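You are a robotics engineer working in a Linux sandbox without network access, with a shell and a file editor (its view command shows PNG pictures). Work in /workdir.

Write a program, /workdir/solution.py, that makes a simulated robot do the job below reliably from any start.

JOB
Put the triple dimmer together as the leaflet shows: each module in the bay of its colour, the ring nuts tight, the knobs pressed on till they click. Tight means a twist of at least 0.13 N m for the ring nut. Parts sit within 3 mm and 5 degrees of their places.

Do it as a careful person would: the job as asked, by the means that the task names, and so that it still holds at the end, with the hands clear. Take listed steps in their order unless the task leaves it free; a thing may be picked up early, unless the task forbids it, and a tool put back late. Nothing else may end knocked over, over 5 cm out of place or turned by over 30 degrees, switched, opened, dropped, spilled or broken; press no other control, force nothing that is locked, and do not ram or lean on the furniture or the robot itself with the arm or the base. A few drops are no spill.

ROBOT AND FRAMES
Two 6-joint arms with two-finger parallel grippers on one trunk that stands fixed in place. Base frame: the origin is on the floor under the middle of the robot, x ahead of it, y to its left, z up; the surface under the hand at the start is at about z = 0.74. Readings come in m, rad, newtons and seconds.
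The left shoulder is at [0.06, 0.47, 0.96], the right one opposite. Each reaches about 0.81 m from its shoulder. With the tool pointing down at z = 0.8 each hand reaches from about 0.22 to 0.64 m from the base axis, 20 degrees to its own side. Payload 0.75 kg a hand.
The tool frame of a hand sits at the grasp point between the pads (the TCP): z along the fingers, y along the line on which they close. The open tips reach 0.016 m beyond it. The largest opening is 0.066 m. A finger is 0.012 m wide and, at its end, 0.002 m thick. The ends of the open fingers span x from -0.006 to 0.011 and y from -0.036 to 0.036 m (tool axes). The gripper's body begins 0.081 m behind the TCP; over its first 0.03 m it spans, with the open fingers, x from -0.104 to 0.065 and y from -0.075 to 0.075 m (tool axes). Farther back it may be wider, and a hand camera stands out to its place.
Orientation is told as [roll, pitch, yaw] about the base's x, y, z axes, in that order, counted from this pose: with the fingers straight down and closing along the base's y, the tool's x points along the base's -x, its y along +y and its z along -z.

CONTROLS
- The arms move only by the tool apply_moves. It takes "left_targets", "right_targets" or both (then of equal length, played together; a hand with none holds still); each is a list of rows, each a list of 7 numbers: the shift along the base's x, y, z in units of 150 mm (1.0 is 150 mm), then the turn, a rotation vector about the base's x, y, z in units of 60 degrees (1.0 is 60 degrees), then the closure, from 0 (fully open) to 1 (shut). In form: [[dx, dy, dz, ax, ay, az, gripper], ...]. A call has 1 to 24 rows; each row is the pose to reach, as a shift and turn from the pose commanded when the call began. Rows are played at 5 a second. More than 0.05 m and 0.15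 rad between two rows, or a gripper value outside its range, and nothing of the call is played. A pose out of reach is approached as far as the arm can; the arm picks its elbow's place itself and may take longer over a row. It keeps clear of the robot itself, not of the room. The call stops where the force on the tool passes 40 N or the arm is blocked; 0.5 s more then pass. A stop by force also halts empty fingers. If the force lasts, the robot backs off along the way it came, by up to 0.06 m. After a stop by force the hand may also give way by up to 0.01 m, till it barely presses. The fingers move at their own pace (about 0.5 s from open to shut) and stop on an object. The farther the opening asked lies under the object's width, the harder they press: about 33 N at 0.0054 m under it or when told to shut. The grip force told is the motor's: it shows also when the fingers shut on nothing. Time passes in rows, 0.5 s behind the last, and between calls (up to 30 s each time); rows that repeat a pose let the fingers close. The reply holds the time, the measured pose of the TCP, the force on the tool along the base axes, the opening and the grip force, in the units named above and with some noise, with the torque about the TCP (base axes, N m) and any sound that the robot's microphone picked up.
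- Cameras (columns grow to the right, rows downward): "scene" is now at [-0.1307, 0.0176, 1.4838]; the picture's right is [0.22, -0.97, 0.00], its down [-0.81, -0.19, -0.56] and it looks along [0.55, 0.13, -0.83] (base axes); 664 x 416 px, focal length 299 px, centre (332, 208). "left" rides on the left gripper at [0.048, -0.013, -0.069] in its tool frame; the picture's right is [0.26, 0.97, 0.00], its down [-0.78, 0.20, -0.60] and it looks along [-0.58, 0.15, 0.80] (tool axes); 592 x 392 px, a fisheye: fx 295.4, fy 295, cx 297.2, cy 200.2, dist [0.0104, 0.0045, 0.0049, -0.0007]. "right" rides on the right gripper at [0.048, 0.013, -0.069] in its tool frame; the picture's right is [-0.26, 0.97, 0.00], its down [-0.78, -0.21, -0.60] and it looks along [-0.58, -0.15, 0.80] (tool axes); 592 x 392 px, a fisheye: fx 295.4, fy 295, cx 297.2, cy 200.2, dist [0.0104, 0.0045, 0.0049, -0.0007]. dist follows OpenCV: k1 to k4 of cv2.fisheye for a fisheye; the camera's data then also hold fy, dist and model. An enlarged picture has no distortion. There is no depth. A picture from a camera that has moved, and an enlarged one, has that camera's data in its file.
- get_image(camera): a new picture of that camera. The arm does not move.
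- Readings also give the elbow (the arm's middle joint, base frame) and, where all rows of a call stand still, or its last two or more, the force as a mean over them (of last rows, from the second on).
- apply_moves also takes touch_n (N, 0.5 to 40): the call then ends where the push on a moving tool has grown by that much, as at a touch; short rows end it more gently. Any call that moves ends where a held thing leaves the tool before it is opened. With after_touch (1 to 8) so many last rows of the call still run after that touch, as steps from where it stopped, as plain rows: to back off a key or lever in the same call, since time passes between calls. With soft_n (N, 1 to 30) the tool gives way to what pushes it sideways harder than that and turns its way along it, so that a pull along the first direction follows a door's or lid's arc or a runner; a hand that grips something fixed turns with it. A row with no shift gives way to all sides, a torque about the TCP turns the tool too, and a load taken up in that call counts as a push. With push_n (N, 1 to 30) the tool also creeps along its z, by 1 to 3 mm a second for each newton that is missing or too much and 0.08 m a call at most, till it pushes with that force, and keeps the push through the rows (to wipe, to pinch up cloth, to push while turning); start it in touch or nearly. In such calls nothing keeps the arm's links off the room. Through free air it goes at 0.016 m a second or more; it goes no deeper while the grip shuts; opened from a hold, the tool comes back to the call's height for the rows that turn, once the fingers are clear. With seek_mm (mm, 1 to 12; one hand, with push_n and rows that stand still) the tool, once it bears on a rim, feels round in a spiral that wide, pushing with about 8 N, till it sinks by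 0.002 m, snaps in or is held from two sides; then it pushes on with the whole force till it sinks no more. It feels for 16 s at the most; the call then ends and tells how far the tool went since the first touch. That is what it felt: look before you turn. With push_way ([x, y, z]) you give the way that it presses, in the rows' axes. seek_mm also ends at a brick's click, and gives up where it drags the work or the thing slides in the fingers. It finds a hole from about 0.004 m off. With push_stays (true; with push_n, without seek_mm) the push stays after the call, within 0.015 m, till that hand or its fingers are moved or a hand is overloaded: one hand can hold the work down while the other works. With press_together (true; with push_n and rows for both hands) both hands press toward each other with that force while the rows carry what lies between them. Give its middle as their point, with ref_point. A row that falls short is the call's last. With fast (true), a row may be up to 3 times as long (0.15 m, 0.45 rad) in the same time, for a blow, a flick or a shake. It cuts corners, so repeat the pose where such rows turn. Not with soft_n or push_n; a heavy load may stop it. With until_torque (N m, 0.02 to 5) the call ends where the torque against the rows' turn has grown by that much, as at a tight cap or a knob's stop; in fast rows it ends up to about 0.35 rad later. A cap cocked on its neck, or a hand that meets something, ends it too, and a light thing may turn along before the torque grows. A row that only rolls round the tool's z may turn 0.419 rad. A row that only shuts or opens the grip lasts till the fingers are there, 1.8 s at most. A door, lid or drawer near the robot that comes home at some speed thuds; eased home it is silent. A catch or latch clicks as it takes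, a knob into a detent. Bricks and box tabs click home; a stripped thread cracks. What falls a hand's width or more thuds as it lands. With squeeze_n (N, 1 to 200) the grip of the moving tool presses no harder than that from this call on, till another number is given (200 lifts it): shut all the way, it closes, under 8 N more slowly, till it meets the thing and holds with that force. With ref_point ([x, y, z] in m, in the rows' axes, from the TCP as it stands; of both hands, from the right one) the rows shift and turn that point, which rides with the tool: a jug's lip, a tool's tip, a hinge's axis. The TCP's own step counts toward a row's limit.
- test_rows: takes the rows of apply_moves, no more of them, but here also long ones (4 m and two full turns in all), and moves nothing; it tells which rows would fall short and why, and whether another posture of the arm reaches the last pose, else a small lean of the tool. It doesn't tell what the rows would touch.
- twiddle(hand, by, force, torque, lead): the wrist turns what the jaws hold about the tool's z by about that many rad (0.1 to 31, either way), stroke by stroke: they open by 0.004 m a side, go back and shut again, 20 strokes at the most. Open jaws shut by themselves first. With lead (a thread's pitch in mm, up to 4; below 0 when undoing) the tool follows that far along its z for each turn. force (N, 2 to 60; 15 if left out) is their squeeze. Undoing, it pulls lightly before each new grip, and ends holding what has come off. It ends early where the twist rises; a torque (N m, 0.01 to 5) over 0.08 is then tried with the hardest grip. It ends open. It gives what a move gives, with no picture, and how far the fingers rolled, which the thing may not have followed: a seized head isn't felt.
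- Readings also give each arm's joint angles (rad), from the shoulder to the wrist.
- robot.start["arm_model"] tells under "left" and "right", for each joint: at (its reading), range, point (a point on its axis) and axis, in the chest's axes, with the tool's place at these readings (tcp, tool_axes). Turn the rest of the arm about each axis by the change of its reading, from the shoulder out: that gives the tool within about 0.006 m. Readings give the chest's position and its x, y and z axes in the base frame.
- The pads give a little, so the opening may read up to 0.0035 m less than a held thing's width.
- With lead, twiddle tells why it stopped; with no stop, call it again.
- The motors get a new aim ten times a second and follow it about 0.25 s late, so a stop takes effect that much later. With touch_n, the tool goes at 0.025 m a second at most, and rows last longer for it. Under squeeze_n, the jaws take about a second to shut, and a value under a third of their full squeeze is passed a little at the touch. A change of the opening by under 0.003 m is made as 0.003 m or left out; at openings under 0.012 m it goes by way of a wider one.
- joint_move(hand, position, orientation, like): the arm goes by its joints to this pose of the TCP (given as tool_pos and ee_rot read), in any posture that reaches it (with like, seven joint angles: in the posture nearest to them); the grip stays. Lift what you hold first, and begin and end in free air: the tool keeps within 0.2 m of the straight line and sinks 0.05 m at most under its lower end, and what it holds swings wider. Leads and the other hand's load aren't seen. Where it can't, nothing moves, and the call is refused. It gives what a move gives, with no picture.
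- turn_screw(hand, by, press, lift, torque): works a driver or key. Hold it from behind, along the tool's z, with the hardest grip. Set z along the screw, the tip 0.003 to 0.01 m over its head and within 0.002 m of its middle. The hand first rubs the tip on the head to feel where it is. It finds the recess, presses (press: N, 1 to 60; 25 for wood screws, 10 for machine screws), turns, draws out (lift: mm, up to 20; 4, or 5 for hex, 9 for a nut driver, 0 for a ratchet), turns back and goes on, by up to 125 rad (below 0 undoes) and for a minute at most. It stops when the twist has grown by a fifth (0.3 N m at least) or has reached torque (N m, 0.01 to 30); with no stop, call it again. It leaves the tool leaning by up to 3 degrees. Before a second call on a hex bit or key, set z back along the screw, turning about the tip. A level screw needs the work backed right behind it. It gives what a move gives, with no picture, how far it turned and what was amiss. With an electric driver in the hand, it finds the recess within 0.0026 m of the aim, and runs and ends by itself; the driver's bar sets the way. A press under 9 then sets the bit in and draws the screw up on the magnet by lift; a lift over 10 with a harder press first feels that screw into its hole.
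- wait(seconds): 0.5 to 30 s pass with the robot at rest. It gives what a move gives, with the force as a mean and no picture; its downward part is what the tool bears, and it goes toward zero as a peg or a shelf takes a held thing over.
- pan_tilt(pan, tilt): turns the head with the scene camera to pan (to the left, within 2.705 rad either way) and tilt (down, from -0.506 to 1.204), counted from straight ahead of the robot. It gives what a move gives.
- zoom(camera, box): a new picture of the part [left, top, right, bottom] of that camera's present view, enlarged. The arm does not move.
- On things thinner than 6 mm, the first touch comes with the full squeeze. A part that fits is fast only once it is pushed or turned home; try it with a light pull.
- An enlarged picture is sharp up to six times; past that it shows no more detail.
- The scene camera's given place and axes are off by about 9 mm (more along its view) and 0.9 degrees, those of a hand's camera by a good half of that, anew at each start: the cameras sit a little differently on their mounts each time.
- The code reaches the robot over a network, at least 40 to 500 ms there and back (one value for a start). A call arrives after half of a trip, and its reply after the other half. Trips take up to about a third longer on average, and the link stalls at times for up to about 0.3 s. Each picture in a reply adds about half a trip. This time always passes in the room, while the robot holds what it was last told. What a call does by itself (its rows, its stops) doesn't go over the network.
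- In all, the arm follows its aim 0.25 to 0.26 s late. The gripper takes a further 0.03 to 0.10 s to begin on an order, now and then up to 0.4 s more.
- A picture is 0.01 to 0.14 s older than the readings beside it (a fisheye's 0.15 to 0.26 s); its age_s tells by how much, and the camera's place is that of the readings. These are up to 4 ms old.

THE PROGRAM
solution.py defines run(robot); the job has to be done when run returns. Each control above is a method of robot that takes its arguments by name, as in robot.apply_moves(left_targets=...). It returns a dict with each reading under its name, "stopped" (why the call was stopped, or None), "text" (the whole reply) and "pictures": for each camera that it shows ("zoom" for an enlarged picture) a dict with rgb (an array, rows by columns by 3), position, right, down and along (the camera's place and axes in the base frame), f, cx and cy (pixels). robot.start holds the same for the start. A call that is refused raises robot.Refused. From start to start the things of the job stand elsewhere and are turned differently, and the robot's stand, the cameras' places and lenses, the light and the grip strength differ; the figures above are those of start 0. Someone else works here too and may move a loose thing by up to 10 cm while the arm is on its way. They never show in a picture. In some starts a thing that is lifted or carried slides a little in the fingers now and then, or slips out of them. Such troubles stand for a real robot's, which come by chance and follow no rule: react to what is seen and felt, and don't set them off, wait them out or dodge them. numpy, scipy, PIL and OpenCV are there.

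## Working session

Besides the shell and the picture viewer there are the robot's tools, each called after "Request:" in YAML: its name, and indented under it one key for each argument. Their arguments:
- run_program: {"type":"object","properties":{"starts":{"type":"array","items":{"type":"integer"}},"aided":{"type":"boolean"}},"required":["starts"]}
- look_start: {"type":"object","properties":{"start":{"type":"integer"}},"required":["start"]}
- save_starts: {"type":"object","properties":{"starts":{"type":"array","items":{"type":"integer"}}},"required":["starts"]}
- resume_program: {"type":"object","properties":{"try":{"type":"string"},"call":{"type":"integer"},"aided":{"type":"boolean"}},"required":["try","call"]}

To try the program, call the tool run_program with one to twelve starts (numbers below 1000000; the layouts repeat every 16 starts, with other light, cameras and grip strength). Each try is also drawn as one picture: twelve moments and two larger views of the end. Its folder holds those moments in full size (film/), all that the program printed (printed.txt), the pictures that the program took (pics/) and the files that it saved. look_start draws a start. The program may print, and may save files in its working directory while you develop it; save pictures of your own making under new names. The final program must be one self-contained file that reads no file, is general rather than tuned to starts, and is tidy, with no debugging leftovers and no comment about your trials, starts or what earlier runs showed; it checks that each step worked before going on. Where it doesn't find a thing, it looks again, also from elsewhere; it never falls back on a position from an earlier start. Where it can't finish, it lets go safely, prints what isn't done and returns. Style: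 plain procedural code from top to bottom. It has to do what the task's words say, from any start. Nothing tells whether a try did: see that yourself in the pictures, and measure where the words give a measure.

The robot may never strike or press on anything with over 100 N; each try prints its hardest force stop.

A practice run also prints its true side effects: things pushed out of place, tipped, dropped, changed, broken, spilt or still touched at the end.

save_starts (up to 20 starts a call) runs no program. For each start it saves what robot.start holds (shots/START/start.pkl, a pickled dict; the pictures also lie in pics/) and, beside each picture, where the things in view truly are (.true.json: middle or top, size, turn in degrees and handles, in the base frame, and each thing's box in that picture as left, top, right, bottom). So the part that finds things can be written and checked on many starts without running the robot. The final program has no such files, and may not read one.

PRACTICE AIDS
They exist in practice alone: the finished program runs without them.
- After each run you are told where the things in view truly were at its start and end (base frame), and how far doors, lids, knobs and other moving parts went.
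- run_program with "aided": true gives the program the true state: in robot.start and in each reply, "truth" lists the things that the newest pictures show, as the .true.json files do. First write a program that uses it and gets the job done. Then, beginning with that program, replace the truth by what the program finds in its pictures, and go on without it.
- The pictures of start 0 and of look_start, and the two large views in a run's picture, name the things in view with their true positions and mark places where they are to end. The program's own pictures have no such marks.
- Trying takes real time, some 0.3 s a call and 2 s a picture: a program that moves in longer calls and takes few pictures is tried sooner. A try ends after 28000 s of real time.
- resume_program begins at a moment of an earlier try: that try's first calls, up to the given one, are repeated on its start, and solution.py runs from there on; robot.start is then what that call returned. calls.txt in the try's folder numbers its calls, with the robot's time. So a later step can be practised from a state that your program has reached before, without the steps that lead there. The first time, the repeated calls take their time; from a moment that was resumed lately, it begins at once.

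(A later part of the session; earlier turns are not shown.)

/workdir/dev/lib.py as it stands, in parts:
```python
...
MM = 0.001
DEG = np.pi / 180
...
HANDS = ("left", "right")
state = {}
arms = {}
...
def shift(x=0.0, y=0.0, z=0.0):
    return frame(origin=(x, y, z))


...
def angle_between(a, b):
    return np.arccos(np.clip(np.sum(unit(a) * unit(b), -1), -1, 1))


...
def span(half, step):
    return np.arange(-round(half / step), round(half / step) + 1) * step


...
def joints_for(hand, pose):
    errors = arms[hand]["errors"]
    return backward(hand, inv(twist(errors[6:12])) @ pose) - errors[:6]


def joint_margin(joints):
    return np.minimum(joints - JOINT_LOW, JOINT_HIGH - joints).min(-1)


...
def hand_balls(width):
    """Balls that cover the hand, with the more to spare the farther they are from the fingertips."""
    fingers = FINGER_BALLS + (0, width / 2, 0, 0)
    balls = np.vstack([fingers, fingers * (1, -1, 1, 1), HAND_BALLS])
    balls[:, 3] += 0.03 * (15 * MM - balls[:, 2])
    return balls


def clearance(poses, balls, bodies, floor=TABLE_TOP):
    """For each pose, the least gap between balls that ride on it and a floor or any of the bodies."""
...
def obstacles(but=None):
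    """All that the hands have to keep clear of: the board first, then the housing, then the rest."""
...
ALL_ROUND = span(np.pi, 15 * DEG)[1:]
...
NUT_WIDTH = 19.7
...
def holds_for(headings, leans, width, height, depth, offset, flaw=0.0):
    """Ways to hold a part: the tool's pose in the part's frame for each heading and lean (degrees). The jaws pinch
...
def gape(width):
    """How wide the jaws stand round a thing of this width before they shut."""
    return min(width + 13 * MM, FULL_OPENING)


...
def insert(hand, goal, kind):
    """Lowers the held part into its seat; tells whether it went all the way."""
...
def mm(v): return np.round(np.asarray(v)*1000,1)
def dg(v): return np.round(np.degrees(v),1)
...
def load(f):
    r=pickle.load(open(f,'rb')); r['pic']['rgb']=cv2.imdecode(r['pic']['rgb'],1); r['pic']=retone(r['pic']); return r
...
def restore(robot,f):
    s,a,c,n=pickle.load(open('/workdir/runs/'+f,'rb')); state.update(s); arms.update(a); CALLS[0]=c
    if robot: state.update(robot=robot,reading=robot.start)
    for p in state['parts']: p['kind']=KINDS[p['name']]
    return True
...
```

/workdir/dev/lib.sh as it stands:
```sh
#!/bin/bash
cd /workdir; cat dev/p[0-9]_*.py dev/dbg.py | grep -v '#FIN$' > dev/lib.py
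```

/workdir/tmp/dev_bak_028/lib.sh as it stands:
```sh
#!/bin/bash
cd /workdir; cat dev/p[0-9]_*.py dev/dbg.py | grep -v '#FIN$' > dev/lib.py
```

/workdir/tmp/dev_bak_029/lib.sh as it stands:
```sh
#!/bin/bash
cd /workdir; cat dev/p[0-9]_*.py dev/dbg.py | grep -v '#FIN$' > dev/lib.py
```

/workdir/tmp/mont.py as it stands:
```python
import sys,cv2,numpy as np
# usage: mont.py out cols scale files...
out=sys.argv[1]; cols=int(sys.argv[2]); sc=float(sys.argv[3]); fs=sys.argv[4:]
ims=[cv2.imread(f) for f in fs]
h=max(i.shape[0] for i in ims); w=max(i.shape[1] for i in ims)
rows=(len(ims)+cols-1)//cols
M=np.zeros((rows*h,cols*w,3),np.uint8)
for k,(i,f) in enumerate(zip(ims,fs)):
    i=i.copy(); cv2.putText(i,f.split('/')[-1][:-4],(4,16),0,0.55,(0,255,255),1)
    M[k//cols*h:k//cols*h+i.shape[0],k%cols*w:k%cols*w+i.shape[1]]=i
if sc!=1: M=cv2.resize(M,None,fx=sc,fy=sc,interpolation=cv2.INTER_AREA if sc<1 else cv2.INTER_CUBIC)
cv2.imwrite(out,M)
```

```bash
cd /workdir && cat dev/p2*.py dev/p4*.py dev/dbg.py
```

```text
# ---------------------------------------------------------------- shapes (sizes in mm)

BOARD_TOP, BOARD_THICKNESS = 0.752, 12 * MM
TABLE_TOP = BOARD_TOP - BOARD_THICKNESS
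BAY_PITCH = 50


def line(a, b, step=3, weight=1.0):
    """Samples of an edge: place, direction and how surely the edge shows."""
    a, b = np.array(a, float), np.array(b, float)
    count = max(2, int(norm(b - a) / step))
    places = a + np.outer((np.arange(count) + 0.5) / count, b - a)
    return np.c_[places * MM, np.tile([*unit(b - a), weight], (count, 1))]


def outline(corners, step=3, weight=1.0):
    return np.vstack([line(a, b, step, weight) for a, b in zip(corners, np.roll(corners, -1, 0))])


def rectangle(x, y, z, middle=(0, 0)):
    return np.array([(-x, -y, z), (-x, y, z), (x, y, z), (x, -y, z)]) + (*middle, 0)


def ring(radius, z, count=32, middle=(0, 0)):
    angles = np.arange(count) * 2 * np.pi / count
    return np.c_[radius * np.cos(angles), radius * np.sin(angles), np.full(count, z)] + (*middle, 0)


def circle(radius, z, count=32, middle=(0, 0), weight=1.0):
    return np.c_[ring(radius, z, count, middle) * MM, np.cross(Z, ring(1, 0, count)), np.full(count, weight)]


def solid(*corners):
    """The planes that bound a convex body."""
    return np.unique(np.round(ConvexHull(np.vstack(corners) * MM).equations, 7), axis=0)


def block(x, y, low, high, middle=(0, 0)):
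    return solid(rectangle(x, y, low, middle), rectangle(x, y, high, middle))


def shape(edges, solids=(), cones=()):
    """Sharp edges, convex bodies that hide edges, and cones (radius, z, radius, z, weight) about z."""
    solids = [*solids, *(solid(ring(r0, z0, 24), ring(r1, z1, 24)) for r0, z0, r1, z1, _ in cones)]
    return {"edges": np.vstack(edges), "solids": solids, "cones": cones}


BAYS = np.array([-1, 0, 1]) * BAY_PITCH
HOUSING = shape(
    [outline(rectangle(29, 84, 29)), outline(rectangle(22.8, 81.3, 29)),
     *(outline(rectangle(16, 10, 3, (0, y)), 2) for y in BAYS),
     *(line((x, -60, 0), (x, 60, 0), 4, 0.5) for x in (-29, 29)),
     *(line((x, y, 10), (x, y, 29), 3, 0.5) for x, y, _ in rectangle(29, 84, 0))],
    [block(29, 84, 0, 3), *(block(3.1, 84, 0, 29, (x, 0)) for x in (-25.9, 25.9)),
     *(block(29, 1.35, 0, 29, (0, y)) for y in (-82.65, 82.65)),
     *(block(23, 2, 0, 12.5, (0, y + side)) for y in BAYS for side in (-15.7, 15.7))])

MODULE = shape(
    [outline(rectangle(21.9, 12.9, 25.7), 2), outline(rectangle(21.8, 12.8, 0.3), 2, 0.7),
     *(line((x, y, 1), (x, y, 25), 2, 0.7) for x, y, _ in rectangle(21.8, 12.8, 0)),
     *(circle(2.6, 26, 12, (x, y)) for x, y, _ in rectangle(16.15, 6.55, 0)),
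     circle(5, 26, 16, weight=0.7), circle(2.1, 53.2, 12, weight=0.7)],
    [block(21.8, 12.8, 0.3, 25.7)], [(5, 26, 5, 36.8, 1), (3, 38, 3, 51, 1)])
KNOB = shape([circle(14.9, 0, 40), circle(11.3, 0, 32), circle(13.05, 24, 40)],
             cones=[(14.9, 0, 14.65, 21.3, 1), (14.65, 21.3, 13.05, 24, 0.3)])
NUT = shape([circle(radius, z, count) for radius, count in ((9.85, 32), (5.9, 20)) for z in (0, 8)],
            cones=[(9.85, 0, 9.85, 8, 0.5)])
PLATE = shape([outline(rectangle(29, 84, 3)), outline(rectangle(29, 84, 0), 6, 0.3),
               *(circle(5.8, 3, 20, (0, y)) for y in BAYS)], [block(29, 84, 0, 3)])


def axis_turns(tilts, step):
    """Turns that point the z axis all round at these tilts (degrees)."""
    return [spin(Z, towards) @ spin(Y, tilt * DEG) for tilt in tilts
            for towards in np.linspace(0, 2 * np.pi, max(1, round(360 * np.sin(tilt * DEG) / step)), endpoint=False)]


# For each kind of part: the height of its middle, the radius of a close look, the area it covers in a picture,
# the ways it may lie, boxes or cylinders (half sizes, middle) that fill it and balls (x, y, z, radius) that cover it.
MODULE.update(
    round=False, cell=1.2, middle=13, radius=48, area=(500, 4000), bodies=[((22, 13, 13), (0, 0, 13)), ((5, 13.6), (0, 0, 39.6))],
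    balls=[(-11, 0, 13, 19), (11, 0, 13, 19), (0, 0, 43, 11)],
    turns=[*(tip @ spin(Z, yaw * DEG) for tip in axis_turns((0, 20), 30) for yaw in range(0, 180, 10)),
           *(tip @ spin(Z, yaw * DEG) for tip in axis_turns([90], 10) for yaw in (0, 90))])
KNOB.update(round=True, cell=1.2, middle=12, radius=36, area=(150, 1600), bodies=[((15, 12), (0, 0, 12))], balls=[(0, 0, 12, 19)],
            turns=axis_turns((0, 25, 65, 90, 115, 155, 180), 12))
NUT.update(round=True, cell=0.8, middle=4, radius=32, area=(50, 600), bodies=[((10, 4), (0, 0, 4))], balls=[(0, 0, 4, 11)],
           turns=axis_turns((0, 20, 35, 50, 70), 15) + axis_turns([90], 12)[:15])
PLATE.update(round=False, cell=1.6, middle=1.5, radius=95, bodies=[((29, 84, 1.5), (0, 0, 1.5))],
             balls=[(x, y, 1.5, 12) for x in (-19, 19) for y in span(75, 25)],
             turns=[spin(Z, yaw) @ spin(X, pitch) @ spin(Y, roll)
                    for yaw, pitch, roll in grid(span(15, 3), span(24, 6), span(30, 15)) * DEG])
COLOURS = ("red", "green", "blue")
KINDS = {"red": MODULE, "green": MODULE, "blue": MODULE, "knob": KNOB, "nut": NUT, "shield": PLATE, "face plate": PLATE}

LEAFLET_LEAN = spin(Y, -63 * DEG)
LEAFLET_CORNERS = carry(LEAFLET_LEAN, rectangle(148.5, 210, 0, (148.5, 0)))
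LEAFLET = shape([outline(LEAFLET_CORNERS, 10)])

FINGER = np.array([(-1.6, 0, 16), (8.3, 0, 16), (-1.6, 2, 16), (8.3, 2, 16),
                   (-14.4, 3.6, -20), (15.6, 3.6, -20), (-14.4, 17.8, -20), (15.6, 17.8, -20),
                   (-25, 7, -55), (25, 7, -55), (-25, 33, -55), (25, 33, -55)])
FINGER_SOLIDS = {side: solid(FINGER * (1, side, 1)) for side in (-1, 1)}


# ---------------------------------------------------------------- keeping clear

TRAVEL_FLOOR = BOARD_TOP + 72 * MM
BOARD_HALF, BOARD_MIDDLE = (150, 320), (10, 0)

# Balls (x, y, z, radius) that cover a finger, from its inner face outward, and the rest of the hand.
FINGER_BALLS = np.array([(-0.6, 1, 15, 1), (7.3, 1, 15, 1), (-1.5, 3, 8, 3), (7, 3, 8, 3),
                         (-3, 5, 0, 4.5), (7, 5, 0, 4.5), (-4.5, 7.5, -10, 6.5), (7.5, 7.5, -10, 6.5),
                         (-7, 10.5, -20, 9), (8, 10.5, -20, 9), (-9, 15, -37, 13), (9, 15, -37, 13),
                         (-12, 20, -55, 17), (12, 20, -55, 17), (0, 22, -75, 24)]) * MM
HAND_BALLS = np.array([*((x, y, -95, 19) for x in (-10, 10) for y in span(66, 22)),
                       *((x, y, -128, 26) for x in (-45, -72, -100) for y in (-14, 14)),
                       (50, -10, -80, 23), (50, 10, -80, 23), (45, 0, -102, 25),
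                       (0, 0, -135, 45), (0, 0, -175, 45), (0, 0, -215, 50)]) * MM


def body(pose, half, middle=(0, 0, 0)):
    """A box (three half sizes, mm) or a cylinder (radius and half height) to keep clear of."""
    return inv(pose @ shift(*np.multiply(middle, MM))), np.multiply(half, MM)


def hand_balls(width):
    """Balls that cover the hand, with the more to spare the farther they are from the fingertips."""
    fingers = FINGER_BALLS + (0, width / 2, 0, 0)
    balls = np.vstack([fingers, fingers * (1, -1, 1, 1), HAND_BALLS])
    balls[:, 3] += 0.03 * (15 * MM - balls[:, 2])
    return balls


def clearance(poses, balls, bodies, floor=TABLE_TOP):
    """For each pose, the least gap between balls that ride on it and a floor or any of the bodies."""
    middles = carry(poses, balls[:, :3]).astype(np.float32)
    gaps = middles[..., 2] - floor
    for into, half in bodies:
        local = np.abs(carry(into.astype(np.float32), middles))
        if len(half) == 2:
            local = np.stack([norm(local[..., :2], axis=-1), local[..., 2]], -1)
        over = local - half
        gaps = np.minimum(gaps, norm(over.clip(0), axis=-1) + over.max(-1).clip(None, 0))
    return (gaps - balls[:, 3]).min(-1)


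def bodies_of(part):
    slack = 0 if "seat" in part else 2
    return [body(part["pose"], np.add(half, slack), middle) for half, middle in part["kind"]["bodies"]]


def obstacles(but=None):
    """All that the hands have to keep clear of: the board first, then the housing, then the rest."""
    if "housing" not in state:
        return []
    housing, foot = state["housing"], twist(sum(arms[hand]["errors"][6:12] for hand in HANDS) / 2)
    return [body(housing, (*BOARD_HALF, 6), (*BOARD_MIDDLE, -6)), body(housing, (29, 84, 14.5), (0, 0, 14.5)),
            *(body(housing, (38, 10, 4.5), (0, y, 4.5)) for y in (-88, 88)),
            body(foot, (245, 700, 50), (-60, 0, 786)),
            *(body(foot @ shift(*arms[hand]["shoulder"]), (95, 90), (0, 0, -40)) for hand in HANDS),
            *state["clutter"], *(it for part in state["parts"] if part is not but for it in bodies_of(part))]


def screens(bodies, skin):
    """Bodies as things that hide others from a camera."""
    return [(inv(into), [block(*half[[0, -2]] / MM, -half[-1] / MM, half[-1] / MM)], skin) for into, half in bodies]


def travel(hand, goal):
    """Goes up, across and down to a pose, by the lowest way that is clear."""
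    held = arms[hand]["held"]
    balls, bodies = hand_balls(opening(hand)), obstacles(held)
    if held:
        load = np.multiply(held["kind"]["balls"], MM)
        balls = np.vstack([balls, np.c_[carry(held["in_hand"], load[:, :3]), load[:, 3]]])
    direct = true_pose(hand, np.linspace(joints_now(hand), joints_for(hand, goal), 17))
    lowest = (carry(direct, balls[:, :3])[..., 2] - balls[:, 3]).min(1)
    bow = np.sqrt(np.sin(np.linspace(0, np.pi, 17)).clip(0))
    ways = []
    for back, up in itertools.product((0, 0.04, 0.09, 0.15), (0, 0.04)):
        poses = direct.copy()
        poses[:, 2, 3] += np.maximum(TRAVEL_FLOOR - lowest, 0) + up * bow
        poses[:, 0, 3] -= back * bow
        path = np.clip(joints_for(hand, poses), JOINT_LOW, JOINT_HIGH)
        ways.append((min(clearance(true_pose(hand, path[1:-1]), balls, bodies).min(), 0.008), path))
        if ways[-1][0] == 0.008:
            break
    return follow(hand, [*max(ways, key=lambda way: way[0])[1], joints_for(hand, goal)])


def park(hand):
    spot = arms[hand]["shoulder"] + (0.28, 0.02 * arms[hand]["side"], 0.02)
    if norm(tool_now(hand)[:3, 3] - spot) > 0.05:
        travel(hand, frame(TOOL_DOWN, spot))


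def go_to(hand, goal):
    """Travels to a pose with the other arm out of the way; tells whether the tool got there."""
    park(HANDS[hand == "left"])
    for _ in range(2):
        reply = travel(hand, goal)
        miss = untwist(inv(goal) @ tool_now(hand))
        if reply["stopped"] or norm(miss[:3]) > 0.012 or norm(miss[3:]) > 0.08:
            log("  go_to missed", hand, mm(miss[:3]), dg(miss[3:]), said(reply)) #DBG
            rise(hand, 0.02)
            if "left the tool" in (reply["stopped"] or ""):
                break
        else:
            return True
    return False


def viewpoints(hand, point, distances, but=None):
    """Tool poses from which the hand's camera sees a point, their lines of sight and what each costs."""
    options = grid(span(np.pi, 15 * DEG)[1:], span(45 * DEG, 15 * DEG), distances)
    tools = attitude(options[:, 0], options[:, 1])
    eyes = tools @ eye_mount(hand)
    sight = eyes[:, :3, :3] @ unit(np.array([0, -0.25, 1]))
    places = point - options[:, 2:] * sight
    tools[:, :3, 3] = places - eyes[:, :3, 3]
    joints = joints_for(hand, tools)
    good = (joint_margin(joints) > 0.03) & (sight[:, 2] < -0.55) & (tools[:, 2, 3] > point[2] + 0.045)
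    good[good] = clearance(tools[good], hand_balls(FULL_OPENING), obstacles()) > 0.02
    cost = 2 * sight[:, 2] + 10 * options[:, 2] + 0.25 * np.abs(joints - joints_now(hand)).max(1)
    for screen in screens(obstacles(but), -4 * MM):
        cost += 2 * hidden(places, point, *screen)
    return tools[good], sight[good], cost[good]


def attitude(headings, leans, tilts=0.0):
    """Tool turns: the closing line's heading, a lean about that line, and a tilt of the line itself."""
    return spin(Z, headings) @ spin(X, tilts) @ spin(Y, leans) @ frame(TOOL_DOWN)




np.set_printoptions(precision=4, suppress=True, linewidth=170)
import pickle, time
def mm(v): return np.round(np.asarray(v)*1000,1)
def dg(v): return np.round(np.degrees(v),1)
def draw(p,model,pose,sc=1,col=(0,255,0),im=None):
    if im is None: im=cv2.resize(p['rgb'][:,:,::-1].copy(),None,fx=sc,fy=sc,interpolation=cv2.INTER_CUBIC)
    E=seen_edges(p,model,pose)
    for q in project(p,carry(pose,E[:,:3])):
        cv2.circle(im,tuple(np.round(((q+.5)*sc-.5)*16).astype(int)),14,col,-1,cv2.LINE_AA,4)
    return im
def slim(p): return {k:v for k,v in p.items() if k!='smooth' and not isinstance(k,tuple)}
def retone(p):
    q=develop(dict(p,camera='scene'),'scene'); return dict(p,smooth=q['smooth'])
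def tile(ims,cols,name='/workdir/tmp/m.png',w=None):
    if w: ims=[cv2.resize(i,(w,int(round(w*i.shape[0]/i.shape[1]))),interpolation=cv2.INTER_AREA) for i in ims]
    H=max(i.shape[0] for i in ims); W=max(i.shape[1] for i in ims)
    ims=[cv2.copyMakeBorder(i,0,H-i.shape[0],0,W-i.shape[1],0) for i in ims]
    while len(ims)%cols: ims.append(ims[0]*0)
    cv2.imwrite(name,np.vstack([np.hstack(ims[i:i+cols]) for i in range(0,len(ims),cols)]))
def label(im,t,y=14): cv2.putText(im,t,(3,y),0,.5,(0,255,255),1,cv2.LINE_AA); return im
def offline(s):
    st=pickle.load(open(f'/workdir/shots/{s}/start.pkl','rb')); state.update(reading=st,start=st,scene_fix=np.eye(4))
    for h in HANDS: set_up_arm(h,st)
    return st
NOTES=[0]; CALLS=[0]; STEP=[0]
import os
def log(*a):
    if 'robot' in state:
        with open('log.txt','a') as f: print('%5.0f'%state['reading']['time_s'],*a,file=f)
def note(tag,p,model=None,fit=None,prior=None,quiet=False,**kw):
    if 'robot' not in state: return
    n=NOTES[0]; NOTES[0]+=1; os.makedirs('n',exist_ok=True)
    rec=dict(tag=tag,pic=slim(p),fit=fit,prior=prior,truth=state['reading'].get('truth'),errors={h:arms[h]['errors'] for h in HANDS},housing=state.get('housing'),**kw)
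    rec['pic'].pop('balance',None); rec['pic']['rgb']=cv2.imencode('.png',p['rgb'])[1]
    pickle.dump(rec,open('n/%03d.pkl'%n,'wb'))
    im=p['rgb'][:,:,::-1].copy()
    if fit and fit.get('pose') is not None: im=draw(p,model,fit['pose'])
    for m,pose in kw.get('more',[]): draw(p,m,pose,im=im)
    cv2.imwrite('n/%03d.jpg'%n,label(im,'%d %s %s'%(n,tag,'%.2f'%fit['quality'] if fit else '')))
    d=''
    if prior is not None and fit and fit['pose'] is not None:
        d='%s %s'%(mm(fit['pose'][:3,3]-prior[:3,3]),dg(turn_vector(fit['pose'][:3,:3]@prior[:3,:3].T)))
    if not quiet and tag!='calibration': log('   #%d'%n,tag,'q %.2f'%fit['quality'] if fit else '',d)
def load(f):
    r=pickle.load(open(f,'rb')); r['pic']['rgb']=cv2.imdecode(r['pic']['rgb'],1); r['pic']=retone(r['pic']); return r
def rel(p): return mm(carry(inv(state['housing']),p)).round().astype(int).tolist()
def log_parts(pictures):
    n=NOTES[0]
    for p in pictures: note('survey',p,quiet=True,more=[(q['kind'],q['pose']) for q in state['parts']])
    log('parts #%d'%n,'; '.join('%s %s %d'%(q['name'],rel(middle_of(q)),dg(angle_between(q['pose'][:3,2],Z))) for q in state['parts'] if 'seat' not in q))
def log_fits(part,pictures,fits,rivals):
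    n=NOTES[0]
    for p in pictures: note('inspect '+part['name'],p,part['kind'],fits[0],part['pose'],quiet=True)
    c=carry(fits[0]['pose'],part['kind']['middle']*MM*Z)
    log('inspect #%d'%n,part['name'],pictures[0]['camera'],len(pictures),'q %.2f merit %.0f rival %.0f'%(fits[0]['quality'],fits[0]['merit'],max(rivals,default=-99)),'at',mm(carry(inv(state['housing']),c)),'moved',mm(c-middle_of(part)),'tilt',dg(angle_between(fits[0]['pose'][:3,2],Z)))
def log_move(part,m):
    if not m: return log('PLAN',part['name'],'NONE')
    g=m['hold']; log('PLAN',part['name'],m['hand'],'final' if m['final'] else 'STAGED','w%d lean %d>%d cost %.1f to %s tilt %d'%(g['width']/MM,round(dg(angle_between((part['pose']@g['tool'])[:3,2],-Z))),round(dg(angle_between((m['place']@g['tool'])[:3,2],-Z))),m['cost'],rel(m['place'][:3,3]),dg(angle_between(m['place'][:3,2],Z))))
def log_stroke(hand,seat,start,r):
    T=tool_now(hand); tip=lambda T:mm((carry(T,FINGER[:2]*MM)[:,2].min())-BOARD_TOP-.035)
    log('  stroke %.2f'%-turn_vector(T[:3,:3]@start[:3,:3].T)[2],'tips',tip(start),tip(T),'axis',mm(carry(inv(start),seat[:3,3]))[:2],mm(carry(inv(T),seat[:3,3]))[:2],'tq %.2f'%(np.dot(r[hand+'_torque'],-Z)),'Fz',r[hand+'_contact_force'][2],'w',mm(opening(hand)),(r['stopped'] or '')[:60])
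_command=command
def command(name,**a):
    r=_command(name,**a); CALLS[0]+=1
    if r.get('stopped') and 'torque' not in r['stopped']: log('STOP',name,r['stopped'][:150])
    for l in r['text'].splitlines():
        if l.startswith('heard') or 'short' in l or 'reach' in l: log('SAID',l[:200])
    return r
def truth_now():
    if 'truth' not in state['start'] : return
    if 'TH' not in state:
        T=state['start']['truth']; hs=[np.array(t['centre'])-(0,0,.015) for t in T if 'housing' in t['name']]+[np.array(t['centre'])+(.035,.225,-.0105) for t in T if 'shield' in t['name']]
        state['TH']=np.r_[hs[0][:2],.752]
    T=command('get_image',camera='scene')['truth']
    log('TRUTH','; '.join('%s %s %s/%s'%(t['name'].replace(' dimmer module','').replace('brass ','').replace('ring ',''),mm(t['centre']-state['TH']).round().astype(int).tolist(),t['yaw'],t['tilt']) for t in T if t['name'].split()[-1] not in('leaflet','t-shirt','board') and abs(t['centre'][0]-state['TH'][0])<.03 and abs(t['centre'][1]-state['TH'][1])<.09))
def log_step():
    truth_now(); os.makedirs('ck',exist_ok=True); STEP[0]+=1
    keep=dict((k,v) for k,v in state.items() if k not in('robot','reading'))
    keep['parts']=[{k:v for k,v in p.items() if k!='kind'} for p in state['parts']]
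    pickle.dump((keep,arms,CALLS[0],NOTES[0]),open('ck/%d.pkl'%CALLS[0],'wb')); log('CK calls',CALLS[0],'cpu %.0f'%time.process_time())
def log_end():
    truth_now(); log('END calls',CALLS[0],'cpu %.0f'%time.process_time())
def restore(robot,f):
    s,a,c,n=pickle.load(open('/workdir/runs/'+f,'rb')); state.update(s); arms.update(a); CALLS[0]=c
    if robot: state.update(robot=robot,reading=robot.start)
    for p in state['parts']: p['kind']=KINDS[p['name']]
    return True
def said(r): return [l for l in r['text'].split('\n') if not l.startswith(('left','right','time_s','chest','head'))]
_run=run
def run(robot):
    global set_up_arm,prepare
    if robot.start['time_s']>5:
        set_up_arm=lambda *a:None; prepare=lambda:restore(robot,open('/workdir/tmp/resume.txt').read().strip())
    _run(robot)
```

```bash
cd /workdir && grep -n "PLAN\|SETBACK\|down -0\|down 8" runs/029_start50/log.txt | sed -n '/PLAN nut NONE/,$p' | head -60 | cut -c1-160; cat tmp/pl5.py; ls runs/029_start50/ck | sort -n | tr '\n' ' '; python3 tmp/mont.py tmp/m.png 3 0.7 runs/029_start50/n/09[2-7].jpg
```

```text
206:  952 PLAN nut NONE
213: 1007 PLAN nut left STAGED w19 lean 0>0 cost 3.8 to [-46, 282, 10] tilt 90
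216: 1044     down 8 [-1.5  0.5 -0.4] 
217: 1045     down -0.0 [ 0.4 -0.6  0.3] 
222: 1070     down 8 [-0.9  0.4  0.2] 
223: 1072     down -0.5 [-0.3  0.1  1.3] 
229: 1088 PLAN nut left STAGED w19 lean 44>45 cost 2.8 to [-100, 40, 0] tilt 0
232: 1116     down 8 [ 0.6 -0.3  0.5] 
233: 1118     down -0.0 [ 0.9 -0.9  0.8] 
238: 1138     down 8 [ 0.1 -0.1  0.5] 
239: 1140     down -0.5 [ 0.3 -0.9  0.7] 
245: 1165 PLAN nut left final w19 lean 15>15 cost 0.9 to [0, 0, 42] tilt 0
248: 1184     down 8 [-0.3  0.1  0.3] 
249: 1185     down -0.0 [-0.   0.1  0.2] 
264: 1231     down 8 [ 0.3 -0.1  0.6] 
272: 1272     down 8 [ 0.9 -1.2  1.7] 
274: 1275     down 8 [-1.1  1.1 -3. ] 
291: 1373     down 8 [-1.1 -0.1 -2.5] 
293: 1376     down 8 [-0.7 -0.9 -0.4] 
304: 1436     down 8 [-1.4  1.  -2.5] 
312: 1476     down 8 [-0.4 -0.9 -0.3] 
320: 1517     down 8 [-0.1 -1.2  1.9] 
325: 1540     down 8 [-0.4 -0.8 -0.3] 
327: 1543     down 8 [-1.2 -0.6 -1.4] 
333: 1564     down 8 [ 0.6 -0.6 -0.1] 
348: 1623 PLAN nut NONE
353: 1652 PLAN nut right final w19 lean 25>25 cost 2.5 to [0, -50, 42] tilt 0
356: 1668     down 8 [0.7 0.7 1.5] 
357: 1669     down -0.0 [3.6 0.8 6. ] 
358: 1671     down 8.0 [ 1.4 -1.7 -0.8] 
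359: 1673     down -0.0 [ 3.3 -0.7  5.5] 
360: 1674     down 8.0 [ 1.8 -3.1 -1.2] 
361: 1676     down -0.0 [3.8 1.5 5.3] 
362: 1679 SETBACK
369: 1713 PLAN nut NONE
374: 1742 PLAN nut NONE
379: 1772 PLAN nut right final w19 lean 25>25 cost 2.6 to [0, -50, 42] tilt 0
382: 1793     down 8 [-1.4  4.   1.7] 
383: 1795     down -0.0 [2.9 3.1 6.2] 
384: 1796     down 8.0 [ 1.  -0.6 -0.4] 
385: 1798     down -0.0 [3.3 1.7 6. ] 
386: 1799     down 8.0 [ 0.6  0.1 -0.2] 
387: 1801     down -0.0 [2.1 3.4 6.7] 
388: 1805 SETBACK
395: 1841 PLAN nut NONE
400: 1870 PLAN nut NONE
405: 1902 PLAN nut right final w19 lean 25>25 cost 4.2 to [0, -50, 42] tilt 0
408: 1927     down 8 [-0.6  1.6  1.1] 
409: 1929     down -0.0 [1.9 1.6 6.7] 
410: 1930     down 8.0 [ 1.1  0.9 -0.7] 
411: 1932     down -0.0 [2.5 1.6 6.2] 
412: 1934     down 8.0 [ 0.5 -0.5 -0.2] 
413: 1935     down -0.0 [2.9 2.1 6.4] 
414: 1939 SETBACK
421: 1975 PLAN nut NONE
426: 2006 PLAN nut NONE
431: 2037 PLAN nut right final w19 lean 25>25 cost 5.6 to [0, -50, 42] tilt 0
434: 2063     down 8 [0.1 2.3 0.4] 
435: 2065     down -0.0 [3.  2.4 5.7] 
436: 2067     down 8.0 [0.2 1.1 0.3] 
import sys; sys.path.insert(0,'/workdir/tmp')
from pl1 import *
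import lib
for s,name,at in((10,'knob',(180,62)),(2,'nut',(63,-42))):
    H=scene(s); print(s,H[:3,3],[(p['name'],mm(carry(inv(H),middle_of(p))).round().tolist()) for p in state['parts']])
    part=min(state['parts'],key=lambda p:norm(mm(carry(inv(H),middle_of(p)))[:2]-at)); print(part['pose'][:3,2])
    keep=[p for p in state['parts'] if p is part or (p['name']=='knob' and name=='nut')]
    for n,y,z in(('green',-50,3),('red',0,3),('blue',50,3),('shield',0,29),('face plate',0,32)):
        keep.append(dict(name=n,kind=KINDS[n],pose=H@shift(0,y*MM,z*MM),seat=0))
    state['parts']=keep
    hs=part['kind']['holds']
    for h in HANDS:
        c=hold_costs(h,part,part['pose'],hs); print(h,np.isfinite(c).sum(),np.sort(c)[:4])
        tools=part['pose']@hs['tool']; lean=angle_between(tools[:,:3,2],-Z); sl=tools[:,2,1]
        J=joints_for(h,tools); m=np.minimum(joint_margin(J),joint_margin(joints_for(h,shift(z=.05)@tools)))
        ok=(m>.03)&(lean<56*DEG)&(abs(sl)<.52); board,*others=obstacles(part); balls=hand_balls(gape(hs['width'][0]))
        if not ok.any(): continue
        cl=np.array([clearance(tools[ok],balls,[b],0) for b in [board]+others]); tb=clearance(tools[ok],balls,[]); tot=np.minimum(cl.min(0),tb)
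        for k in np.argsort(-tot)[:6]: print('   ',dg(hs['heading'][ok][k]),dg(hs['lean'][ok][k]),'lean',dg(lean[ok][k]),'slant %.2f'%sl[ok][k],'clear',mm(tot[k]),'by',cl[:,k].argmin(),mm(cl[:,k].min()),'table',mm(tb[k]),'m %.2f'%m[ok][k],'c %.1f'%c[ok][k])
62.pkl 94.pkl 123.pkl 151.pkl 179.pkl 207.pkl 373.pkl 382.pkl 414.pkl 438.pkl 623.pkl 632.pkl 659.pkl 666.pkl 673.pkl 701.pkl 708.pkl 715.pkl 743.pkl 750.pkl 757.pkl 785.pkl 792.pkl 799.pkl 826.pkl 833.pkl 840.pkl 867.pkl 874.pkl 881.pkl 
```

View /workdir/tmp/m.png

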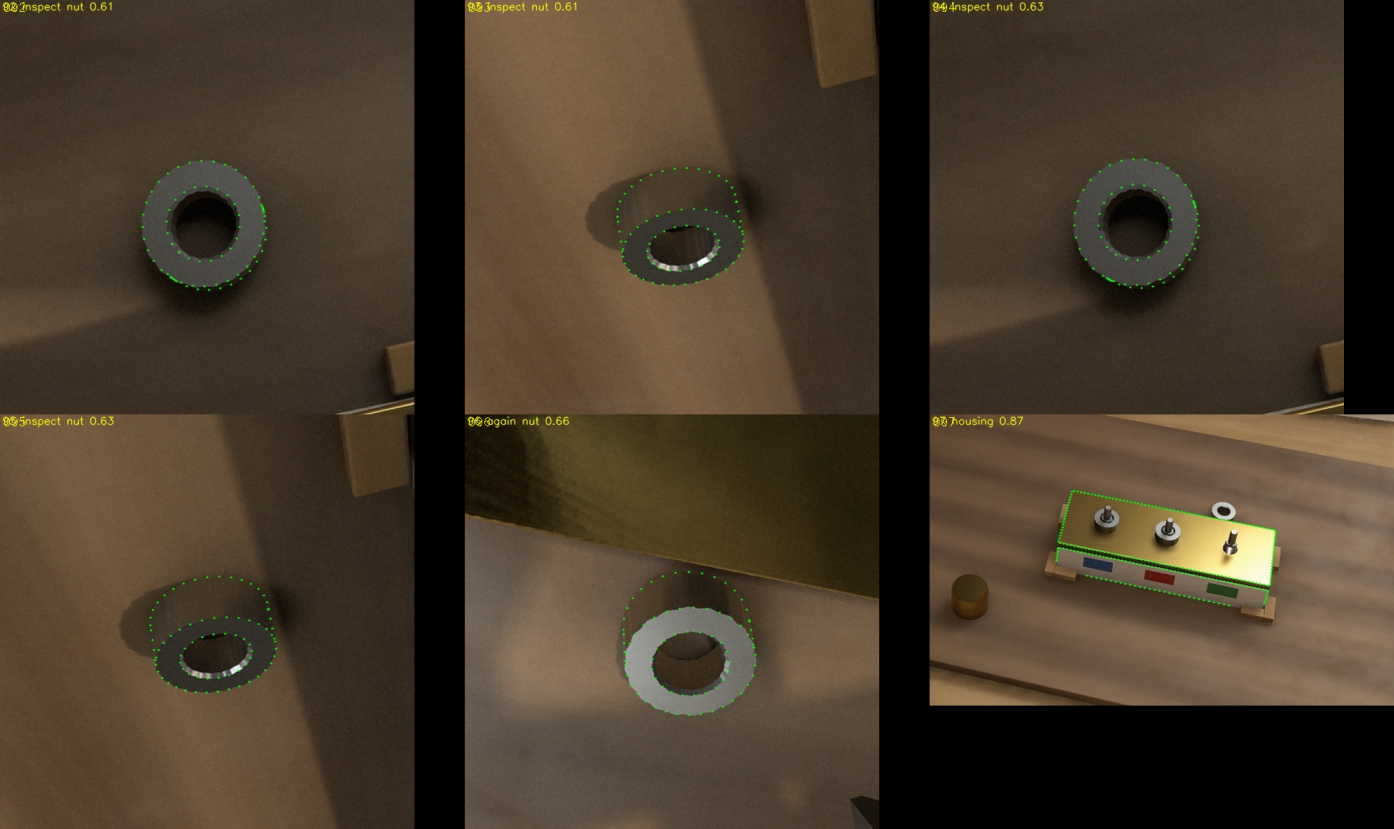

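```bash
cd /workdir && cat > tmp/pl6.py <<'E'
import sys; sys.path.insert(0,'/workdir/dev')
from lib import *
import lib
restore(None,'029_start50/ck/632.pkl')
H=state['housing']; print(H[:3,3])
part=[p for p in state['parts'] if p['name']=='nut' and 'seat' not in p][0]
hs=part['kind']['holds']
for stage,names in (('all',None),('modules',('red','green','blue')),('empty',())):
  allp=state['parts']
  if names is not None: state['parts']=[p for p in allp if 'seat' not in p or p['name'] in names]
  print('==',stage)
  for h in HANDS:
    tools=part['pose']@hs['tool']; lean=angle_between(tools[:,:3,2],-Z); sl=tools[:,2,1]
    J=joints_for(h,tools); m=np.minimum(joint_margin(J),joint_margin(joints_for(h,shift(z=.05)@tools)))
    ok=(m>.0)&(lean<56*DEG)&(abs(sl)<.52); board,*others=obstacles(part); balls=hand_balls(gape(hs['width'][0]))
    if not ok.any(): continue
    cl=np.array([clearance(tools[ok],balls,[b],0) for b in others]); tot=cl.min(0)
    for k in np.argsort(-tot)[:5]:
        per=np.array([clearance(tools[ok][k],balls[i:i+1],others,0) for i in range(len(balls))])
        b=others[cl[:,k].argmin()]
        print('   ',h,dg(hs['heading'][ok][k]),dg(hs['lean'][ok][k]),'clear',mm(tot[k]),'by',mm(b[1]),'ball',mm(balls[per.argmin()]),'m %.2f'%m[ok][k],J[ok][k].round(2))
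  state['parts']=allp
E
dev/lib.sh; python3 tmp/pl6.py
```

```text
[0.4997 0.0136 0.752 ]
== all
    left 165.0 30.0 clear -5.5 by [29.  84.   1.5] ball [ -9.   31.4 -37.   14.6] m 0.01 [ 0.89  1.21  0.59 -0.36  0.91 -2.33]
    left -75.0 -35.0 clear -7.3 by [29.  84.   1.5] ball [  8.  -26.8 -20.   10.1] m 0.07 [ 0.7   1.15  0.74  0.49  0.75 -0.85]
    left 105.0 30.0 clear -7.9 by [29.  84.   1.5] ball [ -7.   26.8 -20.   10.1] m 0.03 [0.71 1.19 0.63 0.38 0.87 2.4 ]
    left -15.0 -35.0 clear -8.0 by [ 5.  13.6] ball [ 50.   10.  -80.   25.8] m 0.06 [ 0.9   1.16  0.7  -0.48  0.79  0.92]
    left 165.0 35.0 clear -8.3 by [ 5.  13.6] ball [-12.   36.4 -55.   19.1] m 0.07 [ 0.9   1.15  0.75 -0.49  0.77 -2.2 ]
    right -165.0 25.0 clear -3.3 by [29.  84.   1.5] ball [ -7.  -26.8 -20.   10.1] m 0.10 [ 0.84  1.12  0.75 -0.35  0.91 -2.41]
    right 30.0 -25.0 clear -3.7 by [29.  84.   1.5] ball [  8.   26.8 -20.   10.1] m 0.13 [ 0.8   1.09  0.8  -0.21  0.83  0.37]
    right 90.0 -35.0 clear -4.3 by [29.  84.   1.5] ball [  9.   31.4 -37.   14.6] m 0.04 [ 0.62  1.18  0.69  0.53  0.99 -1.2 ]
    right 0.0 -35.0 clear -4.5 by [ 5.  13.6] ball [ 50.  -10.  -80.   25.8] m 0.08 [ 0.91  1.14  0.77 -0.66  0.91  1.21]
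    right 15.0 -35.0 clear -4.7 by [29.  84.   1.5] ball [  9.   31.4 -37.   14.6] m 0.18 [ 0.87  1.04  0.97 -0.6   0.67  0.96]
== modules
    left -90.0 -45.0 clear -4.5 by [29.  84.  14.5] ball [  9.  -31.4 -37.   14.6] m 0.01 [ 0.62  1.21  0.69  0.84  0.86 -1.34]
    left 165.0 30.0 clear -5.3 by [ 5.  13.6] ball [-12.   36.4 -55.   19.1] m 0.01 [ 0.89  1.21  0.59 -0.36  0.91 -2.33]
    left -60.0 -30.0 clear -5.9 by [29.  84.  14.5] ball [  8.  -26.8 -20.   10.1] m 0.08 [ 0.75  1.14  0.72  0.21  0.75 -0.37]
    left -75.0 -35.0 clear -6.3 by [29.  84.  14.5] ball [  8.  -26.8 -20.   10.1] m 0.07 [ 0.7   1.15  0.74  0.49  0.75 -0.85]
    left 105.0 30.0 clear -7.5 by [29.  84.  14.5] ball [ -7.   26.8 -20.   10.1] m 0.03 [0.71 1.19 0.63 0.38 0.87 2.4 ]
    right 30.0 -25.0 clear -2.0 by [29.  84.  14.5] ball [  8.   26.8 -20.   10.1] m 0.13 [ 0.8   1.09  0.8  -0.21  0.83  0.37]
    right 45.0 -20.0 clear -2.2 by [29.  84.  14.5] ball [  8.   26.8 -20.   10.1] m 0.02 [ 0.77  1.17  0.62 -0.05  1.   -0.01]
    right 90.0 -35.0 clear -2.2 by [29.  84.  14.5] ball [  8.   26.8 -20.   10.1] m 0.04 [ 0.62  1.18  0.69  0.53  0.99 -1.2 ]
    right -90.0 30.0 clear -2.5 by [29.  84.  14.5] ball [ -7.  -26.8 -20.   10.1] m 0.01 [0.64 1.21 0.6  0.42 1.06 2.04]
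    right 90.0 -40.0 clear -2.6 by [29.  84.  14.5] ball [  8.   26.8 -20.   10.1] m 0.07 [ 0.6   1.15  0.79  0.67  0.92 -1.33]
== empty
    left -15.0 -35.0 clear -2.3 by [29.  84.  14.5] ball [  8.  -26.8 -20.   10.1] m 0.06 [ 0.9   1.16  0.7  -0.48  0.79  0.92]
    left -30.0 -30.0 clear -4.0 by [29.  84.  14.5] ball [  8.  -26.8 -20.   10.1] m 0.07 [ 0.84  1.15  0.71 -0.22  0.77  0.47]
    left -90.0 -45.0 clear -4.5 by [29.  84.  14.5] ball [  9.  -31.4 -37.   14.6] m 0.01 [ 0.62  1.21  0.69  0.84  0.86 -1.34]
    left 165.0 30.0 clear -4.7 by [29.  84.  14.5] ball [ -7.   26.8 -20.   10.1] m 0.01 [ 0.89  1.21  0.59 -0.36  0.91 -2.33]
    left -45.0 -30.0 clear -5.7 by [29.  84.  14.5] ball [  8.  -26.8 -20.   10.1] m 0.10 [ 0.8   1.12  0.76 -0.    0.7   0.05]
    right 0.0 -30.0 clear 4.4 by [29.  84.  14.5] ball [  9.   31.4 -37.   14.6] m 0.03 [ 0.89  1.19  0.64 -0.53  1.01  1.09]
    right 15.0 -25.0 clear 2.1 by [29.  84.  14.5] ball [  8.   26.8 -20.   10.1] m 0.07 [ 0.84  1.15  0.7  -0.34  0.94  0.71]
    right 0.0 -35.0 clear 1.5 by [29.  84.  14.5] ball [  9.   31.4 -37.   14.6] m 0.08 [ 0.91  1.14  0.77 -0.66  0.91  1.21]
    right 180.0 30.0 clear 0.5 by [29.  84.  14.5] ball [ -9.  -31.4 -37.   14.6] m 0.05 [ 0.9   1.17  0.69 -0.54  0.99 -2.03]
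    right 15.0 -30.0 clear -0.2 by [29.  84.  14.5] ball [  8.   26.8 -20.   10.1] m 0.14 [ 0.85  1.08  0.85 -0.45  0.79  0.82]
```

```bash
cd /workdir && cat > tmp/pl7.py <<'E'
import sys; sys.path.insert(0,'/workdir/dev')
from lib import *
import lib
restore(None,'029_start50/ck/632.pkl')
H=state['housing']; print(H[:3,3],arms['right']['errors'][6:12],arms['left']['errors'][6:12])
part=[p for p in state['parts'] if p['name']=='nut' and 'seat' not in p][0]
for tag,hs,g in (('base',holds_for(ALL_ROUND, range(0, 56, 5), NUT_WIDTH, 2, 16, 5),13),
   ('gape5',holds_for(ALL_ROUND, range(0, 56, 5), NUT_WIDTH, 2, 16, 5),5),
   ('gape6',holds_for(ALL_ROUND, range(0, 56, 5), NUT_WIDTH, 2, 16, 5),6),
   ('gape6 h4',holds_for(ALL_ROUND, range(0, 56, 5), NUT_WIDTH, 4, 16, 5),6),
   ('gape6 fine',holds_for(span(np.pi,5*DEG), np.arange(0, 56, 2.5), NUT_WIDTH, 2, 16, 5),6),
   ('gape6 fine h4',holds_for(span(np.pi,5*DEG), np.arange(0, 56, 2.5), NUT_WIDTH, 4, 16, 5),6)):
  print('==',tag)
  for h in HANDS[1:]:
    tools=part['pose']@hs['tool']; lean=angle_between(tools[:,:3,2],-Z); sl=tools[:,2,1]
    J=joints_for(h,tools); m=np.minimum(joint_margin(J),joint_margin(joints_for(h,shift(z=.05)@tools)))
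    ok=(m>.03)&(lean<56*DEG)&(abs(sl)<.52); board,*others=obstacles(part); balls=hand_balls((NUT_WIDTH+g)*MM)
    cl=np.array([clearance(tools[ok],balls,[b],0) for b in others]); tot=cl.min(0)
    for k in np.argsort(-tot)[:3]:
        per=np.array([clearance(tools[ok][k],balls[i:i+1],others,0) for i in range(len(balls))])
        b=others[cl[:,k].argmin()]
        print('   ',h,dg(hs['heading'][ok][k]),dg(hs['lean'][ok][k]),'clear',mm(tot[k]),'by',mm(b[1]),'ball',mm(balls[per.argmin()]),'m %.2f'%m[ok][k],J[ok][k].round(2))
E
python3 tmp/pl7.py; python3 - <<'E'
import pickle
st=pickle.load(open('/workdir/shots/2/start.pkl','rb')); print(st['arm_model']['right']['range'])
E
sed -n 545,575p runs/029_start57/log.txt | cut -c1-220; echo; sed -n 405,425p runs/029_start59/log.txt | cut -c1-220
```

```text
[0.4997 0.0136 0.752 ] [ 0.0242 -0.0077  0.0002  0.0005  0.0023 -0.014 ] [ 0.0242 -0.0008 -0.0008  0.0038  0.0005 -0.0123]
== base
    right -165.0 25.0 clear -3.3 by [29.  84.   1.5] ball [ -7.  -26.9 -20.   10.1] m 0.10 [ 0.84  1.12  0.75 -0.35  0.91 -2.41]
    right 30.0 -25.0 clear -3.7 by [29.  84.   1.5] ball [  8.   26.9 -20.   10.1] m 0.13 [ 0.8   1.09  0.8  -0.21  0.83  0.37]
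    right 90.0 -35.0 clear -4.3 by [29.  84.   1.5] ball [  9.   31.4 -37.   14.6] m 0.04 [ 0.62  1.18  0.69  0.53  0.99 -1.2 ]
== gape5
    right 30.0 -25.0 clear -1.7 by [29.  84.   1.5] ball [  8.   22.8 -20.   10.1] m 0.13 [ 0.8   1.09  0.8  -0.21  0.83  0.37]
    right 75.0 -25.0 clear -2.2 by [29.  84.   1.5] ball [  8.   22.8 -20.   10.1] m 0.05 [ 0.69  1.17  0.65  0.24  0.98 -0.73]
    right 90.0 -35.0 clear -2.5 by [29.  84.   1.5] ball [  9.   27.4 -37.   14.6] m 0.04 [ 0.62  1.18  0.69  0.53  0.99 -1.2 ]
== gape6
    right 30.0 -25.0 clear -2.0 by [29.  84.   1.5] ball [  8.   23.4 -20.   10.1] m 0.13 [ 0.8   1.09  0.8  -0.21  0.83  0.37]
    right 75.0 -25.0 clear -2.7 by [29.  84.   1.5] ball [  8.   23.4 -20.   10.1] m 0.05 [ 0.69  1.17  0.65  0.24  0.98 -0.73]
    right 90.0 -35.0 clear -2.8 by [29.  84.   1.5] ball [  9.   27.8 -37.   14.6] m 0.04 [ 0.62  1.18  0.69  0.53  0.99 -1.2 ]
== gape6 h4
    right 90.0 -35.0 clear -1.1 by [29.  84.   1.5] ball [  9.   27.8 -37.   14.6] m 0.05 [ 0.62  1.17  0.69  0.53  0.99 -1.19]
    right 30.0 -25.0 clear -1.9 by [29.  84.   1.5] ball [  8.   23.4 -20.   10.1] m 0.13 [ 0.8   1.09  0.8  -0.21  0.83  0.37]
    right -165.0 25.0 clear -2.4 by [29.  84.   1.5] ball [ -7.  -23.4 -20.   10.1] m 0.10 [ 0.84  1.12  0.75 -0.35  0.91 -2.41]
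== gape6 fine
    right 30.0 -22.5 clear -1.0 by [29.  84.   1.5] ball [  8.   23.4 -20.   10.1] m 0.09 [ 0.8   1.13  0.71 -0.19  0.92  0.34]
    right 85.0 -30.0 clear -1.8 by [29.  84.   1.5] ball [  9.   27.8 -37.   14.6] m 0.05 [ 0.66  1.17  0.66  0.4   0.99 -1.01]
    right 80.0 -27.5 clear -1.9 by [29.  84.   1.5] ball [  8.   23.4 -20.   10.1] m 0.06 [ 0.68  1.16  0.67  0.32  0.97 -0.87]
== gape6 fine h4
    right 85.0 -30.0 clear -0.7 by [29.  84.   1.5] ball [  8.   23.4 -20.   10.1] m 0.05 [ 0.66  1.17  0.66  0.4   0.99 -1.01]
    right 30.0 -22.5 clear -0.9 by [29.  84.   1.5] ball [  8.   23.4 -20.   10.1] m 0.09 [ 0.8   1.13  0.71 -0.19  0.93  0.34]
    right -175.0 25.0 clear -1.0 by [29.  84.   1.5] ball [ -9.  -27.8 -37.   14.6] m 0.04 [ 0.87  1.18  0.62 -0.41  1.04 -2.22]
[[-3.05433, 3.05433], [-1.81514, 1.22173], [0.0, 0.0], [0.03491, 3.10669], [-3.05433, 3.05433], [-1.8326, 2.19911], [-3.05433, 3.05433]]
 1908     down 23 [1.9 1.9 1.3] 
 1910     down 15 [1.6 2.4 0.9] 
 1911     down 8 [0.9 2.3 2.3] 
 1912   press 4 [-1.5, -0.6, 3.6] 69.7 []
 1914   press 8 [0.4, -3.2, 7.0] 68.0 []
 1915   press 12 [6.9, -10.3, 10.1] 60.8 []
 1916 SAID heard: snap
 1916   press 15 [-1.2, 1.0, 16.5] 59.4 ['heard: snap']
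 1917 STOP apply_moves stopped in row 2 (left hand): the force on the tool passed its limit at 40 N (the readings are from after the stop); the commanded pose is now the mea
 1920    #126 again knob q 0.75 [-0.2  0.4 -0.2] [0.3 0.1 0. ]
 1920   sits knob [-0.5  0.1 -0.2] 0.4 0.0
 1920 FAST knob
 1920 TRUTH blue [0, 51, 31] 90.0/0; red [0, 2, 31] 90.0/0; green [0, -49, 31] 89.0/0; insulating shield [0, 2, 31] -91.0/0; face plate [0, 2, 34] -91.0/0; nut [0, -49, 40] 17.0/0; nut [0, 51, 40] 97.0/0; nut [0, 2, 40] 
 1920 CK calls 961 cpu 125
 1928    #127 housing q 0.82 [ 0.6  1.7 -0. ] [ 0.   0.  -0.8]
 1928    #128 knob on housing q 0.50 
 1928 parts #129 
 1941 parts #133 knob [61, 41, 13] 1
 1941 TRUTH blue [0, 51, 31] 90.0/0; red [0, 2, 31] 90.0/0; green [0, -49, 31] 89.0/0; insulating shield [0, 2, 31] -91.0/0; face plate [0, 2, 34] -91.0/0; nut [0, -49, 40] 17.0/0; nut [0, 51, 40] 97.0/0; nut [0, 2, 40] 
 1941 CK calls 973 cpu 129
 1951 inspect #134 knob left 2 q 0.57 merit 28 rival 2 at [60.9 40.5 11.7] moved [-0.2 -0.1 -0.9] tilt 0.0
 1951   sits knob [ 60.9  90.5 -37. ] 0.0 1.2
 1951 PLAN knob NONE
 1951 TRUTH blue [0, 51, 31] 90.0/0; red [0, 2, 31] 90.0/0; green [0, -49, 31] 89.0/0; insulating shield [0, 2, 31] -91.0/0; face plate [0, 2, 34] -91.0/0; nut [0, -49, 40] 17.0/0; nut [0, 51, 40] 97.0/0; nut [0, 2, 40] 
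 1951 CK calls 978 cpu 139
 1971 inspect #136 knob left 2 q 0.79 merit 63 rival 6 at [61.4 40.3 11.2] moved [ 0.5 -0.2 -0.8] tilt 0.2
 1971   sits knob [ 61.4  90.3 -37. ] 0.0 1.2
 1971 PLAN knob NONE
 1971 TRUTH blue [0, 51, 31] 90.0/0; red [0, 2, 31] 90.0/0; green [0, -49, 31] 89.0/0; insulating shield [0, 2, 31] -91.0/0; face plate [0, 2, 34] -91.0/0; nut [0, -49, 40] 17.0/0; nut [0, 51, 40] 97.0/0; nut [0, 2, 40] 
 1971 CK calls 983 cpu 147
 1988 inspect #138 knob left 2 q 0.80 merit 64 rival 0 at [61.2 40.7 10.9] moved [-0.1  0.4 -1.1] tilt 0.2

 1713    #99 again knob q 0.88 [-0.1  0.1 -0.7] [-0.1 -0.1 -0. ]
 1713    #100 housing q 0.71 [-0.5  0.1 -0.1] [-0.  -0.   0.8]
 1716     down 31 [ 0.9  1.2 -0.7] 
 1717     down 23 [ 0.3  2.  -1.4] 
 1719     down 15 [ 0.6  1.3 -0.1] 
 1720     down 8 [ 0.8  0.9 -0. ] 
 1722   press 4 [2.6, -3.0, 2.8] 63.9 []
 1723   press 8 [2.4, -3.3, 10.8] 61.1 []
 1725 SAID heard: snap
 1725   press 12 [-1.5, 2.5, 16.1] 59.8 ['heard: snap']
 1726 STOP apply_moves stopped in row 1 (left hand): the force on the tool passed its limit at 40 N (the readings are from after the stop); the commanded pose is now the mea
 1729    #101 again knob q 0.73 [ 0.1  0.7 -0. ] [0.2 0.  0. ]
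 1729   sits knob [ 0.1  0.7 -0. ] 0.2 0.0
 1729 FAST knob
 1729 TRUTH blue [-1, 51, 31] 90.0/0; red [-1, 1, 31] 90.0/0; green [0, -49, 31] -90.0/0; insulating shield [-1, 1, 31] 91.0/0; face plate [-1, 1, 34] -89.0/0; nut [-1, 1, 40] -160.0/0; nut [-1, 51, 40] 165.0/0; nut [0, 
 1729 CK calls 784 cpu 92
 1744 inspect #102 knob left 2 q 0.85 merit 72 rival -4 at [104.2  91.3  12.1] moved [ 1.1  0.4 -1.1] tilt 0.2
 1744   sits knob [104.2 141.3 -37. ] 0.0 -0.3
 1744   sits knob [104.2  91.3 -37. ] 0.0 -0.3
 1744 PLAN knob left final w30 lean 20>20 cost 1.2 to [0, 0, 37] tilt 0
 1758    #104 again knob q 0.86 [-0.   0.1  0.1] [ 0.  -0.1 -0. ]
```

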